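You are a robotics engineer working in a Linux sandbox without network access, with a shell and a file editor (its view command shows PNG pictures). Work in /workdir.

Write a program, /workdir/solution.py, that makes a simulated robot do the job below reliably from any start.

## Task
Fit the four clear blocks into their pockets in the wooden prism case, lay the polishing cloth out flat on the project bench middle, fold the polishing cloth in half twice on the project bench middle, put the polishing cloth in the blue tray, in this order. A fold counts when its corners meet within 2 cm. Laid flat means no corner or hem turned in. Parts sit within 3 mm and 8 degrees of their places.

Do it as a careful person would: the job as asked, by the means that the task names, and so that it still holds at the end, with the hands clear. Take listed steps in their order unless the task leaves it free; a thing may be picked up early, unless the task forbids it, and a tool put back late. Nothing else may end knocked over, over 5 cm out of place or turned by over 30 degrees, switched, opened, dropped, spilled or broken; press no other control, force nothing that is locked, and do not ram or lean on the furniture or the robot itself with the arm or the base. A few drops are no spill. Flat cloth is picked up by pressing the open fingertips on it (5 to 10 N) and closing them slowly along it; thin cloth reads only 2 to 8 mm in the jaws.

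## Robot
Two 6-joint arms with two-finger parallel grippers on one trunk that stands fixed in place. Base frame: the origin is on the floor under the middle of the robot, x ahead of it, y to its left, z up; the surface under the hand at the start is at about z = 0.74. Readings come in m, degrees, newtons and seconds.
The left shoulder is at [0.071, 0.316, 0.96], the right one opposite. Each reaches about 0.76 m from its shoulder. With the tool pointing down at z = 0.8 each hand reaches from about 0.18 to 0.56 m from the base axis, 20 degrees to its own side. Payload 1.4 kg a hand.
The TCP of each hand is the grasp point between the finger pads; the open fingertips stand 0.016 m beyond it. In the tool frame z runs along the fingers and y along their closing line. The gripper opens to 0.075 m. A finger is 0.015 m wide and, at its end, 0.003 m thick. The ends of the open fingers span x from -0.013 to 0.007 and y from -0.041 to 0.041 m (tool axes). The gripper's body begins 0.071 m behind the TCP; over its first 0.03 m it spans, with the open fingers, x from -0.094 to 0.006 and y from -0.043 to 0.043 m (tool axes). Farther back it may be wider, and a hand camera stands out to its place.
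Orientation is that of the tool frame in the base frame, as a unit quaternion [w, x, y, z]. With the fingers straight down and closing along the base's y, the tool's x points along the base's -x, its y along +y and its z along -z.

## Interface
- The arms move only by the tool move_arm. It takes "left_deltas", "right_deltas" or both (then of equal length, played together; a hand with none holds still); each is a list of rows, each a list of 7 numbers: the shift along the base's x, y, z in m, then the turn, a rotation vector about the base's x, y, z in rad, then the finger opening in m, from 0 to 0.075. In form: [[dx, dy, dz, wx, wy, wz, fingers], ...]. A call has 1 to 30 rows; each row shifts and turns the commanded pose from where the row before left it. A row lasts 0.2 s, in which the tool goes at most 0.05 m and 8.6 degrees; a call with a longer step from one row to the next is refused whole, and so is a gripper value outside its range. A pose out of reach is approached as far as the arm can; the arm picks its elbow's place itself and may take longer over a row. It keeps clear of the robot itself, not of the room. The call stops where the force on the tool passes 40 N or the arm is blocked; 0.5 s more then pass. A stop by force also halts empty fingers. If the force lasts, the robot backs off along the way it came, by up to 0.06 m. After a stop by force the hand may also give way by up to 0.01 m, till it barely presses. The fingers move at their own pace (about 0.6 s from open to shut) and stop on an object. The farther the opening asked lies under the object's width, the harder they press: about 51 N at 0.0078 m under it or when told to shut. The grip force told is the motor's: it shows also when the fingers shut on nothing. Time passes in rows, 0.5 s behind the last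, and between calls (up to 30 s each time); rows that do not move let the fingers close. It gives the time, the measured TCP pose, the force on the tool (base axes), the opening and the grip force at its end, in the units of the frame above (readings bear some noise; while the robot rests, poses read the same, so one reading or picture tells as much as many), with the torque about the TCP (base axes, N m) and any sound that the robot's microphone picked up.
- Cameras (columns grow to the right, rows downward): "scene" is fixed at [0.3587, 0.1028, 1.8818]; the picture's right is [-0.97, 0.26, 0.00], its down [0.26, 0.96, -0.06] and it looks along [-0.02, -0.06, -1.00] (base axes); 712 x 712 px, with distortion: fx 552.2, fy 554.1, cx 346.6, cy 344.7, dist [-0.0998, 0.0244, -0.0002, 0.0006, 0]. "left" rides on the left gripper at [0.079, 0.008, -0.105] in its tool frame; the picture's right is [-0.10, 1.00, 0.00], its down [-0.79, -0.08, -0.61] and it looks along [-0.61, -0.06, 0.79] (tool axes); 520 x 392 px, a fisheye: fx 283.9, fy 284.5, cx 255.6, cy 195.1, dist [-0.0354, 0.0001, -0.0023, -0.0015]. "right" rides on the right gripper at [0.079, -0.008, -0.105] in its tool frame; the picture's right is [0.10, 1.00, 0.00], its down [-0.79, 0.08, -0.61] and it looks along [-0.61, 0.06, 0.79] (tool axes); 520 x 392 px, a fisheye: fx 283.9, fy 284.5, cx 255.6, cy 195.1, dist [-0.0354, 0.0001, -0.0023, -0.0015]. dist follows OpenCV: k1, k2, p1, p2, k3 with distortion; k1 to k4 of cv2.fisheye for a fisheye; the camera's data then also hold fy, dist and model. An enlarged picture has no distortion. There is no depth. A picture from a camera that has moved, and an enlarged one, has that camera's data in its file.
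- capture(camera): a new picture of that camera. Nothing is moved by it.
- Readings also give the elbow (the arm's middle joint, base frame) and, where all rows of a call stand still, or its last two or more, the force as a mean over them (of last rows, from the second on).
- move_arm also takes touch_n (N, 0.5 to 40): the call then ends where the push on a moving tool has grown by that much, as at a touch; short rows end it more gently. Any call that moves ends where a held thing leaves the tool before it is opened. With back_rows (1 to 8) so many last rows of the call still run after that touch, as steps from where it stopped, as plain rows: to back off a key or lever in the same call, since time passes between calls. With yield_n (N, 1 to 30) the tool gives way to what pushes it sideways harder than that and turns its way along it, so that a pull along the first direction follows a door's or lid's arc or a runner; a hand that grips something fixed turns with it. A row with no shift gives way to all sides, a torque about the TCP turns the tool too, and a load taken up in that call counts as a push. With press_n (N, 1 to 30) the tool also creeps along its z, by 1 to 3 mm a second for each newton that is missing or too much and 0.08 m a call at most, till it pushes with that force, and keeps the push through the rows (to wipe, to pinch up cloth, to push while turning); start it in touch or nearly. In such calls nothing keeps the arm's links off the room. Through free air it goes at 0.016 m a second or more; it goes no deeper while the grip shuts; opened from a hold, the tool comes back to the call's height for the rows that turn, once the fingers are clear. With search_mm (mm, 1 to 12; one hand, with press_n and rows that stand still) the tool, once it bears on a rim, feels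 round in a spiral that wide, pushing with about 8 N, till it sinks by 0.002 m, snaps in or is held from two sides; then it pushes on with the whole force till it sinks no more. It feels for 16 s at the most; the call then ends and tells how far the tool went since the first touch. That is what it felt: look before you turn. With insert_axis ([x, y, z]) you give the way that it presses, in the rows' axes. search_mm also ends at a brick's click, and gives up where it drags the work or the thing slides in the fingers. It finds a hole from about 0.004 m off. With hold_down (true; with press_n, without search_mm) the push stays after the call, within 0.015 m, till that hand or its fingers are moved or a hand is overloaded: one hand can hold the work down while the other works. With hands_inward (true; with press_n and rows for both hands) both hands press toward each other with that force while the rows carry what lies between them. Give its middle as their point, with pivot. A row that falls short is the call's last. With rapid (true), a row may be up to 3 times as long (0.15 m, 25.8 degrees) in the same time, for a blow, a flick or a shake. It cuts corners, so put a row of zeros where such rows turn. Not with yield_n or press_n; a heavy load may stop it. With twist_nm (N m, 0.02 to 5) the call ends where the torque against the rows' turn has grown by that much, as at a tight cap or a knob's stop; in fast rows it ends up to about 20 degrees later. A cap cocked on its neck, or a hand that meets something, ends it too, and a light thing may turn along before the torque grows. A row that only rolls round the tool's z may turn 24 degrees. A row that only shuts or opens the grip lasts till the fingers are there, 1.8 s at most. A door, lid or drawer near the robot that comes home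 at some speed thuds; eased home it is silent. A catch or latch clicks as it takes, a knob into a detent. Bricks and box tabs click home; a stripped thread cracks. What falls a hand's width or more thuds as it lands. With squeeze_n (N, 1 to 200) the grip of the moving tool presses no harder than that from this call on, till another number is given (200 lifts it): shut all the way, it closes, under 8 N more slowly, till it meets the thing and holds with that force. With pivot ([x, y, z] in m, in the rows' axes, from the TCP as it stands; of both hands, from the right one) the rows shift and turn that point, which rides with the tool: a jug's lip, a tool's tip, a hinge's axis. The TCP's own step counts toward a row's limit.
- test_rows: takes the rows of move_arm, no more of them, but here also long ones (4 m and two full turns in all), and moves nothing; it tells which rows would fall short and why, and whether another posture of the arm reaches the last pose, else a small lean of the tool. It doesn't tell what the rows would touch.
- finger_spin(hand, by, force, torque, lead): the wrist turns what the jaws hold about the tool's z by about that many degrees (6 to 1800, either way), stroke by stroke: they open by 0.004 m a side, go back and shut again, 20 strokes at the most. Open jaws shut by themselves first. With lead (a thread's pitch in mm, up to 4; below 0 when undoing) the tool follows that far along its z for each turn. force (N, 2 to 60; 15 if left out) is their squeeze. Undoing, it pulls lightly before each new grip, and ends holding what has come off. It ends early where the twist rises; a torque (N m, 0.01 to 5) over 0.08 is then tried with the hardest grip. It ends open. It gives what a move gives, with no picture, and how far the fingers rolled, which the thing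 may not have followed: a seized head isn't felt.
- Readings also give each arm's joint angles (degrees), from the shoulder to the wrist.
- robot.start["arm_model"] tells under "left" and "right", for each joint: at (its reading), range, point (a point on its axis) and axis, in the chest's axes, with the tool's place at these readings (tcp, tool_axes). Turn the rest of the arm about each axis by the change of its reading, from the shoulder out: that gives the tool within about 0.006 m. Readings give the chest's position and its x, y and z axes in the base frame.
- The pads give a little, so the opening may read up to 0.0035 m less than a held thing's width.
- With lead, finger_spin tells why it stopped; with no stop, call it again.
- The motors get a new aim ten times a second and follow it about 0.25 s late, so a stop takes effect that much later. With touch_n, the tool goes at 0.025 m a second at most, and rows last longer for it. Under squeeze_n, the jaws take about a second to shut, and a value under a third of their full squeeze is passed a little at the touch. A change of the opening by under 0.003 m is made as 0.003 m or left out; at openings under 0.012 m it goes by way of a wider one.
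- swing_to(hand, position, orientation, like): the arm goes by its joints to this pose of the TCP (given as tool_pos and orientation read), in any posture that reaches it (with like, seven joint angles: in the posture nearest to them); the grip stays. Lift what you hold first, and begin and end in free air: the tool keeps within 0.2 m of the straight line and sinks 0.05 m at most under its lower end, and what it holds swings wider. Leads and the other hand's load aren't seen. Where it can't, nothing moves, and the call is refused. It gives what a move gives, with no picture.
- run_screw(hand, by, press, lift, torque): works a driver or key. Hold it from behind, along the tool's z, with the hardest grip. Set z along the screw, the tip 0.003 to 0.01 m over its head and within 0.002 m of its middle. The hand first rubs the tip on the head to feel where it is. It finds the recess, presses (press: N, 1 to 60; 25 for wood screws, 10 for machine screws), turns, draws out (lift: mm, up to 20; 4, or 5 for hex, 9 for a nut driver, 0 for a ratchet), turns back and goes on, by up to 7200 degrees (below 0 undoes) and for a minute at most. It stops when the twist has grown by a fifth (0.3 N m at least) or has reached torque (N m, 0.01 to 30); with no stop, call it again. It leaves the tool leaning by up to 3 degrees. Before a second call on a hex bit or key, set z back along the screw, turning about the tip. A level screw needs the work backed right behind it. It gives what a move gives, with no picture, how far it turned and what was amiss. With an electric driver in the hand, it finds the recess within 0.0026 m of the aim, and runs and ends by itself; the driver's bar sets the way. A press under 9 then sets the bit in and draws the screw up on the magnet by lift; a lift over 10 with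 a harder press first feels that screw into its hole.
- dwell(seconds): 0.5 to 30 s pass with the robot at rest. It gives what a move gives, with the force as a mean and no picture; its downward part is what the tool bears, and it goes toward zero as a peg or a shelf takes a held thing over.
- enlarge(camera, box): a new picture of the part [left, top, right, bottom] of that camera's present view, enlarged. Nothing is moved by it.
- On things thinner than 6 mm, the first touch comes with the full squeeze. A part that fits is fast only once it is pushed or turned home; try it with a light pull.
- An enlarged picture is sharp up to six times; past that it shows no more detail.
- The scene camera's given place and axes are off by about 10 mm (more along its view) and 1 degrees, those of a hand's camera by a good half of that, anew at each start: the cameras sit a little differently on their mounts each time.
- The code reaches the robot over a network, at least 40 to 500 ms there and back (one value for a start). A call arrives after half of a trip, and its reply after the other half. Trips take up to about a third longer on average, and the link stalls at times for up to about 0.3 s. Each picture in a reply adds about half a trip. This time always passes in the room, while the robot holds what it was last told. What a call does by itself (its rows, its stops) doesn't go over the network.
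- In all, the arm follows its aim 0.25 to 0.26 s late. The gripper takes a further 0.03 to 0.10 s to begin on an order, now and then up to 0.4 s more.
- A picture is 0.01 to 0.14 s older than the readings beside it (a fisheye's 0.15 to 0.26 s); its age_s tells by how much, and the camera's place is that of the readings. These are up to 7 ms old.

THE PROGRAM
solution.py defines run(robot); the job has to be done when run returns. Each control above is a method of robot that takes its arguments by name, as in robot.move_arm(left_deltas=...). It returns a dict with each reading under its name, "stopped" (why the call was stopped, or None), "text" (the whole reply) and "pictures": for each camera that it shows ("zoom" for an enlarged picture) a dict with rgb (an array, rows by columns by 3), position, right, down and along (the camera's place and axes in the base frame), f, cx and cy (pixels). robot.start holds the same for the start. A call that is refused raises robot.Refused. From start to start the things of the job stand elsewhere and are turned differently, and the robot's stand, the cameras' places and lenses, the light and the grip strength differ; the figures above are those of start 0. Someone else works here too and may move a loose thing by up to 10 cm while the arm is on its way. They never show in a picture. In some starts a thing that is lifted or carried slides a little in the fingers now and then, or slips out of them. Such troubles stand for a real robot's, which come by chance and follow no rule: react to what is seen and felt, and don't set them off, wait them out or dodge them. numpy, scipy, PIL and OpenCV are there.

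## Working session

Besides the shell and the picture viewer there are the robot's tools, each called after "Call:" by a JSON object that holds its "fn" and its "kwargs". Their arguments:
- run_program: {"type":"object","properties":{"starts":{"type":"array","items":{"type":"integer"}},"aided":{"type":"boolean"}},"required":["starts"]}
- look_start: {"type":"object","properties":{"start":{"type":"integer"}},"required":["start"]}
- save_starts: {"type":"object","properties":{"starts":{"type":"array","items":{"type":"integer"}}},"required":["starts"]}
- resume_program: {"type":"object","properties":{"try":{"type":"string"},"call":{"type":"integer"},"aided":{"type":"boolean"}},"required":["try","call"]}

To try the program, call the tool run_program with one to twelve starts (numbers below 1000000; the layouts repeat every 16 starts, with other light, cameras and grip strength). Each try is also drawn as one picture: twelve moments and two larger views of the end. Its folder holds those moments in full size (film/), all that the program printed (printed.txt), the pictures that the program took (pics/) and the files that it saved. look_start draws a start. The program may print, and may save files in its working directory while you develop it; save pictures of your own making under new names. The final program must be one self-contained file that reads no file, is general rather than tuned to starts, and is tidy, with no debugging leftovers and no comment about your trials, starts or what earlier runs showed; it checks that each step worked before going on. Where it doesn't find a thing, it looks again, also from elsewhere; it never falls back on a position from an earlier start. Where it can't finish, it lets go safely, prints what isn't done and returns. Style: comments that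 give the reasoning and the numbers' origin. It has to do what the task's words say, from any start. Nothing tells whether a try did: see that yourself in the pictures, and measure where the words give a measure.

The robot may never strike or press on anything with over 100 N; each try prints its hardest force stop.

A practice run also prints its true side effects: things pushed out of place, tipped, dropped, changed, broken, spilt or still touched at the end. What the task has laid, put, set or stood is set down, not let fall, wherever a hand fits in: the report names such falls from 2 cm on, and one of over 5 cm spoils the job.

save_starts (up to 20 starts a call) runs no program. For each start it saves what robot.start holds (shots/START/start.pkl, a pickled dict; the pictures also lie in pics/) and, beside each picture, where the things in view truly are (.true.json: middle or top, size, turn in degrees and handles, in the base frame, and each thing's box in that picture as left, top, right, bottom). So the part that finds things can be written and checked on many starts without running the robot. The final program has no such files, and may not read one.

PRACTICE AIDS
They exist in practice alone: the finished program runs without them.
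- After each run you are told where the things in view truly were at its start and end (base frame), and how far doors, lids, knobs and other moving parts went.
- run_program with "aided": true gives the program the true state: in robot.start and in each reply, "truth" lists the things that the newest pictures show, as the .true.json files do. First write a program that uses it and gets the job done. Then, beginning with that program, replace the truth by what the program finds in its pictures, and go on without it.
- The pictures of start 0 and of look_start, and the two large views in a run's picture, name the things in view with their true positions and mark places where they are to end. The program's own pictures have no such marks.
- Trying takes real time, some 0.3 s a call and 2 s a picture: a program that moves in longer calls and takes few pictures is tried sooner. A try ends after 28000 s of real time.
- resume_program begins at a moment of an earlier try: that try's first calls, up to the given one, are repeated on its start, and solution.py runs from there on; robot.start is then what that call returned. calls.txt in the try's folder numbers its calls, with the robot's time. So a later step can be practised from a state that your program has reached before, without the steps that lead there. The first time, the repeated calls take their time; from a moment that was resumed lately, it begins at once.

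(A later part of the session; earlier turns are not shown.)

View /workdir/v/a.png

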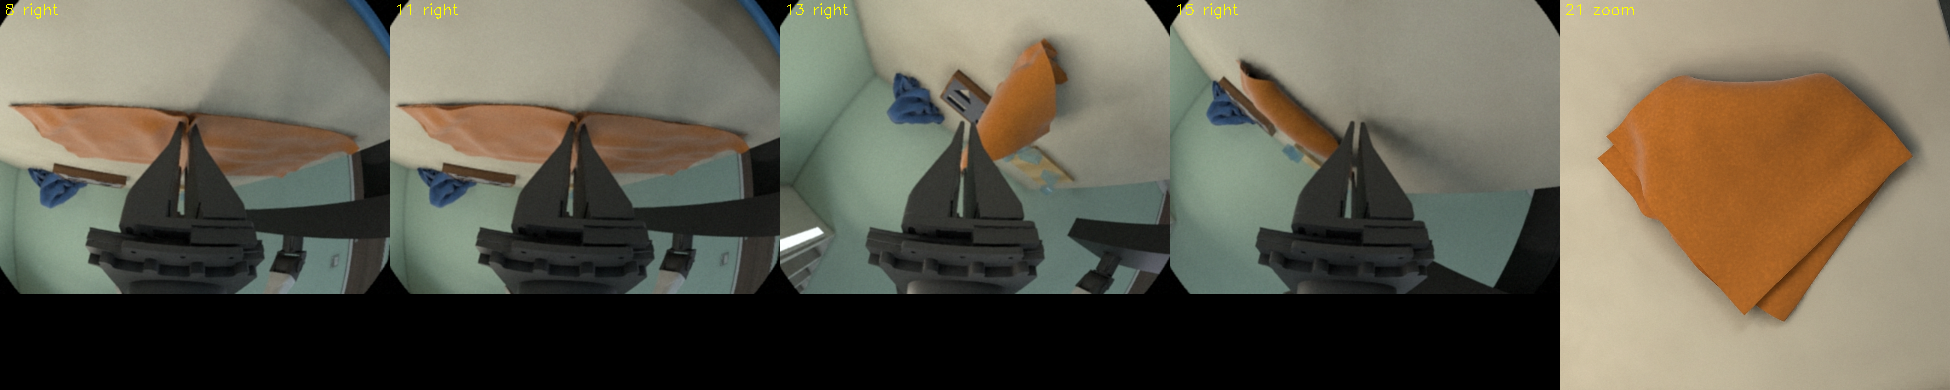

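```bash
cd /workdir; for r in runs/060_start{0,9,4,6,11} runs/046_start{0,12,1} runs/042_start0; do echo "== $r"; grep -h "== r[0-9]\|== centred\|== fold1\|== turned\|== fold2\|== shoved\|== tray\| laid " $r/log.txt | tail -9 | cut -c1-230; done
```

```text
== runs/060_start0
605 == turned share 0.51 quad [174. 361. 175. 358.] flaw 15 open 0.5 top 0.756 mid [ 0.448 -0.03 ] d01,23,12,03,02,13 [343. 348.  22.  11. 359. 332.] C [[177, 19, -2], [-163, -26, 6], [-180, -13, -2], [166, 19, 0]] 
628 == fold2 share 0.29 quad [179. 214. 193. 181.] flaw 41 open 0.28 top 0.769 mid [0.505 0.024] d01,23,12,03,02,13 [17. 66. 35. 71. 30. 87.] C [[3, -18, 0], [-8, -32, 0], [-20, 2, 0], [26, 48, 1]] 
649 == shoved share 0.28 quad [174. 196. 195. 191.] flaw 29 open 0.29 top 0.764 mid [0.558 0.069] d01,23,12,03,02,13 [24. 70. 38. 64. 32. 87.] C [[13, -4, 0], [24, -25, 0], [-14, -21, 0], [-22, 49, 2]] 
659 == tray share 0.28 quad [171. 186. 199. 191.] flaw 29 open 0.28 top 0.763 mid [0.558 0.068] d01,23,12,03,02,13 [22. 71. 38. 67. 34. 88.] C [[15, -5, 0], [23, -25, 0], [-14, -21, 0], [-24, 49, 2]] 
669 == tray share 0.28 quad [173. 193. 197. 187.] flaw 34 open 0.28 top 0.762 mid [0.559 0.07 ] d01,23,12,03,02,13 [18. 71. 39. 69. 33. 87.] C [[15, -7, 0], [24, -23, 0], [-15, -21, 0], [-25, 49, 1]] 
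679 == tray share 0.27 quad [169. 194. 197. 187.] flaw 35 open 0.28 top 0.765 mid [0.559 0.068] d01,23,12,03,02,13 [15. 71. 39. 72. 32. 87.] C [[15, -10, 0], [24, -22, 0], [-15, -20, 0], [-24, 50, 1]] 
689 == tray share 0.28 quad [170. 214. 194. 183.] flaw 53 open 0.28 top 0.767 mid [0.559 0.066] d01,23,12,03,02,13 [13. 70. 38. 74. 29. 87.] C [[14, -12, 0], [24, -21, -1], [-14, -18, -1], [-25, 51, 0]] 
699 == tray share 0.28 quad [170. 206. 193. 186.] flaw 51 open 0.27 top 0.768 mid [0.558 0.062] d01,23,12,03,02,13 [13. 66. 38. 74. 27. 87.] C [[13, -13, 0], [23, -22, -1], [-13, -14, -1], [-23, 50, 0]] 
709 == tray share 0.28 quad [170. 211. 193. 184.] flaw 53 open 0.28 top 0.768 mid [0.558 0.062] d01,23,12,03,02,13 [12. 67. 37. 75. 28. 87.] C [[14, -13, 0], [23, -22, -1], [-13, -16, -1], [-24, 50, 0]] 
== runs/060_start9
476 == r8 share 0.97 quad [352. 346. 342. 332.] flaw 7 open 0.95 top 0.753 mid [0.423 0.16 ] d01,23,12,03,02,13 [347. 353. 336. 349. 496. 484.] 
482 == r9 share 0.96 quad [348. 346. 344. 332.] flaw 22 open 0.95 top 0.755 mid [0.424 0.16 ] d01,23,12,03,02,13 [347. 353. 331. 349. 496. 480.] 
488 == r10 share 0.99 quad [352. 345. 345. 350.] flaw 6 open 0.99 top 0.749 mid [0.417 0.165] d01,23,12,03,02,13 [350. 354. 354. 349. 498. 497.] 
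494 == centred share 0.99 quad [341. 348. 347. 353.] flaw 6 open 0.97 top 0.749 mid [0.418 0.226] d01,23,12,03,02,13 [348. 354. 354. 348. 497. 496.] 
509 == fold1 share 0.51 quad [354. 173. 351. 176.] flaw 4 open 0.51 top 0.75 mid [0.53  0.231] d01,23,12,03,02,13 [356. 354.   3.   1. 355. 355.] C [[0, -178, 3], [-2, 178, -3], [0, 177, -1], [1, -177, 3]] 
517 == turned share 0.50 quad [175. 341. 175. 355.] flaw 3 open 0.5 top 0.75 mid [0.462 0.068] d01,23,12,03,02,13 [346. 345.   3.   2. 345. 347.] C [[-171, -26, 2], [172, 25, -3], [170, 23, -1], [-172, -24, 2]] 
533 == fold2 share 0.26 quad [170. 175. 186. 179.] flaw 4 open 0.26 top 0.759 mid [0.53  0.075] d01,23,12,03,02,13 [ 7. 22.  8. 15. 14. 20.] C [[2, -3, -4], [5, 3, -2], [3, 8, 4], [-12, -7, 0]] 
554 == shoved share 0.26 quad [178. 175. 171. 186.] flaw 5 open 0.26 top 0.758 mid [0.387 0.236] d01,23,12,03,02,13 [ 8. 24.  7. 15. 15. 21.] C [[3, 3, -3], [-4, 5, 0], [-10, 3, 4], [10, -10, -1]] 
567 == tray share 0.26 quad [177. 175. 170. 184.] flaw 4 open 0.26 top 0.76 mid [ 0.395 -0.11 ] d01,23,12,03,02,13 [ 7. 15.  6.  3. 13. 10.] C [[4, -2, -2], [-2, 3, 0], [-6, 4, 4], [5, -5, -2]] 
== runs/060_start4
366 == r5 share 0.97 quad [334. 349. 343. 350.] flaw 9 open 0.93 top 0.755 mid [0.442 0.095] d01,23,12,03,02,13 [343. 331. 344. 348. 491. 475.] 
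 laid 1 0.275 [0.0018, 0.0018] [1.0, 1.0]
381 == r6 share 1.01 quad [350. 349. 352. 350.] flaw 6 open 0.97 top 0.748 mid [0.457 0.108] d01,23,12,03,02,13 [349. 346. 353. 349. 501. 487.] 
387 == centred share 1.01 quad [348. 353. 348. 357.] flaw 5 open 0.98 top 0.748 mid [0.458 0.125] d01,23,12,03,02,13 [348. 348. 351. 350. 499. 488.] 
402 == fold1 share 0.52 quad [177. 360. 173. 359.] flaw 4 open 0.5 top 0.753 mid [0.521 0.124] d01,23,12,03,02,13 [  9.   5. 352. 354. 358. 348.] C [[0, 180, -2], [0, 174, 5], [1, -178, 0], [-2, -174, -2]] 
409 == turned share 0.52 quad [178. 358. 175. 358.] flaw 4 open 0.51 top 0.753 mid [ 0.448 -0.003] d01,23,12,03,02,13 [  9.   6. 350. 352. 356. 346.] C [[176, 27, -2], [170, 26, 5], [-176, -29, 0], [-172, -25, -2]] 
424 == fold2 share 0.27 quad [173. 190. 197. 177.] flaw 14 open 0.27 top 0.762 mid [0.528 0.03 ] d01,23,12,03,02,13 [22. 12. 17.  9. 10. 28.] C [[7, 1, -1], [-9, -13, 5], [-3, 1, -2], [5, 10, -2]] 
444 == shoved share 0.28 quad [176. 191. 195. 178.] flaw 13 open 0.27 top 0.761 mid [0.594 0.104] d01,23,12,03,02,13 [18. 12. 13.  8. 11. 24.] C [[3, 5, 0], [4, -13, 3], [-4, -3, -1], [-4, 9, -1]] 
456 == tray share 0.27 quad [177. 180. 195. 177.] flaw 13 open 0.27 top 0.763 mid [ 0.535 -0.197] d01,23,12,03,02,13 [21.  3. 23.  5.  3. 24.] C [[1, 4, 0], [5, -16, 3], [-1, 6, -2], [-4, 6, -1]] 
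== runs/060_start6
650 == r7 share 0.94 quad [347. 339. 333. 339.] flaw 21 open 0.93 top 0.76 mid [0.414 0.172] d01,23,12,03,02,13 [322. 332. 306. 349. 447. 477.] 
656 == r8 share 0.96 quad [346. 341. 339. 344.] flaw 11 open 0.94 top 0.753 mid [0.444 0.139] d01,23,12,03,02,13 [339. 343. 324. 338. 474. 477.] 
662 == centred share 0.98 quad [354. 341. 344. 344.] flaw 10 open 0.96 top 0.752 mid [0.42  0.212] d01,23,12,03,02,13 [344. 348. 347. 345. 494. 485.] 
678 == fold1 share 0.51 quad [354. 175. 358. 174.] flaw 4 open 0.51 top 0.751 mid [0.522 0.215] d01,23,12,03,02,13 [  9.   7. 354. 352. 359. 347.] C [[-5, 179, -2], [-6, 174, 6], [5, -180, -2], [5, -173, -2]] 
686 == turned share 0.51 quad [176. 350. 175. 350.] flaw 4 open 0.5 top 0.751 mid [0.449 0.057] d01,23,12,03,02,13 [ 10.   6. 347. 346. 352. 341.] C [[174, 28, -2], [168, 28, 6], [-174, -28, -2], [-168, -27, -2]] 
703 == fold2 share 0.27 quad [181. 200. 181. 167.] flaw 22 open 0.26 top 0.755 mid [0.518 0.066] d01,23,12,03,02,13 [20.  6. 23. 11.  9. 28.] C [[4, -3, -2], [-13, -11, 5], [1, 6, -2], [7, 8, -2]] 
724 == shoved share 0.26 quad [171. 179. 193. 179.] flaw 16 open 0.26 top 0.767 mid [0.504 0.142] d01,23,12,03,02,13 [24.  7. 16. 11. 10. 17.] C [[9, -5, -3], [-10, 3, 9], [-1, -2, -3], [2, 4, -3]] 
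732 == shoved share 0.27 quad [172. 179. 192. 181.] flaw 16 open 0.27 top 0.766 mid [0.473 0.164] d01,23,12,03,02,13 [24.  6. 16. 12. 11. 16.] C [[10, -3, -3], [-10, 2, 9], [-1, -3, -3], [0, 4, -3]] 
744 == tray share 0.27 quad [169. 181. 198. 175.] flaw 9 open 0.26 top 0.766 mid [ 0.403 -0.115] d01,23,12,03,02,13 [19.  2. 17. 15. 13. 19.] C [[9, -1, -3], [-4, -10, 7], [-2, 5, -1], [-3, 7, -1]] 
== runs/060_start11
366 == r4 share 0.99 quad [350. 347. 341. 348.] flaw 7 open 0.97 top 0.751 mid [0.453 0.05 ] d01,23,12,03,02,13 [346. 355. 350. 352. 498. 494.] 
372 == centred share 0.98 quad [343. 351. 338. 352.] flaw 7 open 0.97 top 0.75 mid [0.452 0.071] d01,23,12,03,02,13 [349. 353. 349. 350. 499. 492.] 
387 == fold1 share 0.51 quad [177. 361. 173. 350.] flaw 4 open 0.5 top 0.751 mid [0.511 0.072] d01,23,12,03,02,13 [  9.   6. 354. 354. 360. 348.] C [[-1, 180, -2], [0, 174, 4], [1, -180, -1], [2, -174, -2]] 
393 == turned share 0.51 quad [175. 359. 173. 356.] flaw 2 open 0.51 top 0.75 mid [ 0.452 -0.04 ] d01,23,12,03,02,13 [  9.   6. 352. 352. 358. 346.] C [[178, 25, -2], [172, 22, 4], [-178, -24, 0], [-172, -24, -2]] 
403 == turned share 0.47 quad [168. 329. 174. 341.] flaw 8 open 0.47 top 0.761 mid [ 0.475 -0.043] d01,23,12,03,02,13 [  9.   6. 321. 322. 327. 315.] C [[160, 35, -2], [154, 33, 4], [-160, -34, -1], [-154, -35, -2]] 
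418 == fold2 share 0.27 quad [170. 189. 189. 182.] flaw 16 open 0.27 top 0.761 mid [ 0.516 -0.01 ] d01,23,12,03,02,13 [28.  7. 17. 21. 14. 13.] C [[13, 8, -2], [-5, -12, 5], [0, 4, -2], [-6, 0, -1]] 
441 == shoved share 0.27 quad [174. 191. 185. 179.] flaw 14 open 0.27 top 0.763 mid [0.504 0.107] d01,23,12,03,02,13 [25.  7. 14. 21. 14. 11.] C [[-4, 14, -2], [8, -6, 6], [-2, 0, -2], [-1, -7, -1]] 
451 == tray share 0.26 quad [169. 179. 200. 167.] flaw 20 open 0.26 top 0.772 mid [0.516 0.103] d01,23,12,03,02,13 [36.  7. 36.  8.  2. 29.] C [[-3, 10, -2], [11, -22, 5], [-5, 9, -2], [-4, 2, -2]] 
463 == tray share 0.27 quad [164. 177. 200. 188.] flaw 16 open 0.27 top 0.781 mid [ 0.482 -0.236] d01,23,12,03,02,13 [49. 17. 61.  6. 12. 47.] C [[-5, 9, -1], [21, -33, 2], [-7, 21, -2], [-8, 4, -1]] 
== runs/046_start0
 laid -1 0.272 [0.0018, 0.0018] [1.0, 1.0]
76 == r4 share 0.99 quad [342. 346. 348. 351.] flaw 5 open 0.96 top 0.756 mid [0.456 0.057] d01,23,12,03,02,13 [338. 352. 349. 342. 492. 484.] 
82 == centred share 0.98 quad [341. 351. 344. 350.] flaw 8 open 0.98 top 0.756 mid [0.458 0.068] d01,23,12,03,02,13 [340. 350. 344. 341. 490. 482.] 
97 == fold1 share 0.50 quad [356. 172. 353. 172.] flaw 4 open 0.5 top 0.755 mid [0.501 0.072] d01,23,12,03,02,13 [ 15.   9. 349. 347. 356. 340.] C [[0, -178, 8], [5, -170, -4], [-3, 178, -3], [-4, 169, -1]] 
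103 == turned share 0.50 quad [173. 349. 174. 352.] flaw 4 open 0.49 top 0.755 mid [ 0.453 -0.04 ] d01,23,12,03,02,13 [ 13.  10. 345. 341. 351. 335.] C [[-173, -26, 8], [-166, -29, -3], [174, 28, -2], [164, 28, -1]] 
113 == turned share 0.49 quad [173. 348. 173. 341.] flaw 10 open 0.49 top 0.76 mid [ 0.462 -0.037] d01,23,12,03,02,13 [ 14.  15. 347. 323. 338. 332.] C [[-160, -32, 7], [-170, -29, -3], [172, 31, -2], [157, 29, 0]] 
128 == fold2 share 0.28 quad [172. 182. 197. 188.] flaw 25 open 0.28 top 0.758 mid [ 0.5   -0.003] d01,23,12,03,02,13 [36. 24. 28. 40. 53. 35.] C [[-28, 10, -1], [7, 16, -1], [22, -7, 1], [1, -18, -1]] 
135 == shoved share 0.28 quad [173. 185. 200. 185.] flaw 27 open 0.28 top 0.757 mid [0.578 0.043] d01,23,12,03,02,13 [36. 25. 27. 40. 52. 35.] C [[-22, -20, -1], [-11, 14, -1], [16, 16, 1], [16, -9, -1]] 
145 == tray share 0.27 quad [175. 181. 199. 173.] flaw 5 open 0.26 top 0.765 mid [ 0.549 -0.21 ] d01,23,12,03,02,13 [ 3. 25. 19. 32. 20. 33.] C [[-9, 7, -2], [-9, 8, 1], [10, 5, 2], [9, -20, -1]] 
== runs/046_start12
 laid 1 0.268 [0.0017, 0.0019] [1.0, 1.0]
89 == r5 share 0.99 quad [352. 351. 341. 346.] flaw 5 open 0.97 top 0.751 mid [0.441 0.159] d01,23,12,03,02,13 [344. 349. 354. 337. 497. 482.] 
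95 == centred share 1.00 quad [352. 347. 352. 346.] flaw 7 open 0.98 top 0.751 mid [0.446 0.189] d01,23,12,03,02,13 [351. 348. 351. 340. 497. 487.] 
111 == fold1 share 0.51 quad [177. 355. 174. 357.] flaw 12 open 0.5 top 0.749 mid [0.499 0.184] d01,23,12,03,02,13 [  3.  20. 351. 333. 353. 331.] C [[7, 172, -1], [7, 170, 1], [-6, -181, 2], [-8, -161, -1]] 
118 == turned share 0.51 quad [178. 349. 174. 355.] flaw 9 open 0.5 top 0.75 mid [0.428 0.033] d01,23,12,03,02,13 [  3.  21. 345. 327. 347. 325.] C [[167, 23, -1], [165, 23, 1], [-176, -26, 2], [-156, -19, -1]] 
130 == turned share 0.48 quad [176. 335. 172. 336.] flaw 8 open 0.48 top 0.756 mid [0.422 0.032] d01,23,12,03,02,13 [  3.  18. 332. 318. 333. 316.] C [[163, 6, -1], [161, 8, 1], [-170, -12, 2], [-155, -3, -2]] 
146 == fold2 share 0.27 quad [201. 179. 182. 177.] flaw 23 open 0.27 top 0.758 mid [0.472 0.039] d01,23,12,03,02,13 [38. 20. 21. 36. 50.  7.] C [[26, 14, -6], [-4, -4, 8], [-17, -12, -6], [-6, 1, 4]] 
154 == shoved share 0.28 quad [179. 205. 178. 183.] flaw 21 open 0.28 top 0.757 mid [0.442 0.177] d01,23,12,03,02,13 [36. 19. 21. 36. 49.  6.] C [[-11, 27, -6], [3, -4, 8], [10, -18, -6], [-2, -6, 4]] 
164 == tray share 0.29 quad [188. 175. 223. 177.] flaw 21 open 0.28 top 0.764 mid [ 0.45  -0.089] d01,23,12,03,02,13 [47. 19.  7. 39. 50. 12.] C [[-16, 29, -4], [7, -12, 1], [12, -12, -4], [-2, -6, 7]] 
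== runs/046_start1
82 == fold1 share 0.50 quad [176. 351. 174. 351.] flaw 6 open 0.49 top 0.754 mid [0.511 0.217] d01,23,12,03,02,13 [347. 341.   6.  19. 351. 337.] C [[6, 177, 9], [1, -170, -1], [-2, -174, -4], [-4, 167, -4]] 
90 == turned share 0.50 quad [176. 341. 176. 355.] flaw 5 open 0.5 top 0.754 mid [0.436 0.056] d01,23,12,03,02,13 [334. 329.   5.  19. 338. 326.] C [[167, 34, 9], [-159, -40, -2], [-163, -38, -4], [156, 42, -4]] 
102 == turned share 0.49 quad [174. 347. 174. 345.] flaw 8 open 0.5 top 0.754 mid [0.434 0.058] d01,23,12,03,02,13 [332. 334.  12.  17. 342. 324.] C [[166, 38, 8], [-156, -43, 0], [-167, -41, -4], [156, 45, -4]] 
114 == turned share 0.49 quad [173. 351. 172. 339.] flaw 10 open 0.49 top 0.755 mid [0.433 0.064] d01,23,12,03,02,13 [332. 336.  12.  17. 342. 326.] C [[167, 32, 7], [-157, -38, 0], [-168, -37, -3], [159, 42, -4]] 
126 == turned share 0.48 quad [172. 351. 172. 335.] flaw 12 open 0.48 top 0.756 mid [0.429 0.07 ] d01,23,12,03,02,13 [330. 336.  13.  17. 342. 325.] C [[168, 22, 8], [-158, -29, 0], [-170, -26, -4], [161, 32, -4]] 
139 == turned share 0.49 quad [173. 353. 173. 332.] flaw 12 open 0.48 top 0.757 mid [0.426 0.074] d01,23,12,03,02,13 [328. 338.  19.  16. 346. 321.] C [[169, 16, 8], [-156, -22, 1], [-174, -17, -4], [161, 24, -4]] 
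156 == fold2 share 0.28 quad [194. 190. 176. 179.] flaw 13 open 0.28 top 0.761 mid [0.496 0.064] d01,23,12,03,02,13 [57. 12. 51. 15. 19. 53.] C [[14, 5, 12], [-39, -8, -4], [12, -5, -4], [12, 7, -3]] 
163 == shoved share 0.28 quad [180. 194. 192. 176.] flaw 13 open 0.27 top 0.757 mid [0.458 0.13 ] d01,23,12,03,02,13 [56. 12. 51. 12. 17. 53.] C [[-6, 14, 9], [9, -39, -4], [5, 12, -4], [-8, 12, -3]] 
173 == tray share 0.27 quad [172. 183. 203. 176.] flaw 23 open 0.27 top 0.763 mid [ 0.432 -0.168] d01,23,12,03,02,13 [39.  9. 35. 12. 15. 39.] C [[-7, 7, 9], [13, -24, -4], [2, 9, -4], [-8, 9, -3]] 
== runs/042_start0
 laid 1 0.27 [0.0018, 0.0018]
26 == r0 share 1.01 quad [353. 352. 352. 347.] flaw 7 open 0.99 top 0.748 mid [0.467 0.096] d01,23,12,03,02,13 [347. 353. 353. 347. 496. 494.] 
41 == fold1 share 0.52 quad [354. 177. 357. 176.] flaw 3 open 0.51 top 0.749 mid [0.503 0.102] d01,23,12,03,02,13 [352. 354.   7.  10. 358. 348.] C [[0, -178, -2], [-4, 174, -2], [-2, 180, 0], [7, -174, 4]] 
48 == turned share 0.51 quad [177. 349. 175. 352.] flaw 3 open 0.5 top 0.751 mid [ 0.45  -0.005] d01,23,12,03,02,13 [344. 347.   6.   9. 350. 341.] C [[-172, -25, -2], [167, 28, -2], [174, 27, 0], [-169, -31, 4]] 
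65 == fold2 share 0.27 quad [176. 179. 188. 180.] flaw 12 open 0.27 top 0.757 mid [0.487 0.025] d01,23,12,03,02,13 [16. 19.  5. 21. 21. 19.] C [[0, 13, 0], [6, -2, 0], [6, -7, 0], [-13, -3, 0]] 
71 == shoved share 0.27 quad [176. 179. 188. 180.] flaw 13 open 0.27 top 0.757 mid [0.574 0.114] d01,23,12,03,02,13 [15. 18.  5. 20. 20. 17.] C [[-12, 5, 0], [3, 5, 0], [8, 4, 0], [-1, -12, 0]] 
81 == tray share 0.27 quad [174. 176. 191. 179.] flaw 12 open 0.26 top 0.76 mid [ 0.545 -0.168] d01,23,12,03,02,13 [13. 10.  5.  7. 17.  5.] C [[-9, 2, 0], [3, -2, -1], [8, -1, 0], [-2, 0, -1]] 
```

```bash
cd /workdir; ls; wc -l src/[a-z]_*.py; cat build.sh mk.sh; cat src/e41.py
```

```text
__pycache__
bak
both.sh
build.sh
last.sh
log.txt
mk.sh
pics
runs
shots
solution.py
src
start0
v
   275 src/a_geom.py
   230 src/b_motion.py
   293 src/c_fit.py
    86 src/d_calib.py
    82 src/e_room.py
    99 src/f_blocks.py
   172 src/g_plan.py
   141 src/h_setup.py
   361 src/i_blockjob.py
   123 src/j_cloth.py
   264 src/k_clothhands.py
   411 src/l_clothjob.py
  2537 total
#!/bin/bash
# build.sh eN : library + dev + experiment
cd /workdir; cat src/[a-z]_*.py src/dev.py src/cals.py src/keys.py src/$1.py > solution.py; python3 -m py_compile solution.py && python3 -m pyflakes solution.py 2>/dev/null | head
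#!/bin/bash
# mk.sh eN 'python line' : library + eNb.py + line
cd /workdir; (cat src/$1b.py; echo "$2") > src/$1.py; ./build.sh $1
def run(robot):
    robot=Rec(robot); rig=Rig(robot); place=Place(rig)
    key=tuple(np.round(robot.start['pictures']['scene']['position'],3).tolist()); s=KEYS.get(key,0)
    try:
        place.get_ready(); log('ready',robot.n,robot.last.get('t'),_tm.time()-robot.t0)
        robot.note('cal',hands=[(h.base,h.offsets,h.mount) for h in rig.hands],scene=rig.scene.T,front=place.room.front,left=place.room.left,things={n:T for n,(p,T) in place.room.things.items()})
        try:
            BlockJob(place).work()
        except Trouble as e: log('BLOCKS FAILED',e)
        log('blocks done',robot.n,robot.last.get('t'),_tm.time()-robot.t0)
        job=ClothJob(place); job.slant=(0,0.004)[s%2]; log('slant',job.slant)
        job.make_room()
        lie=job.fold_twice(job.centre(job.lay_out()))
        if lie:
            lie=job.feed_top(job.feed_top(lie,0.012),0.018)
            job.put_away(lie)
        job.tray_back(); place.park()
    except Exception:
        import traceback; log(traceback.format_exc())
    log('end',robot.n,_tm.time()-robot.t0)
```

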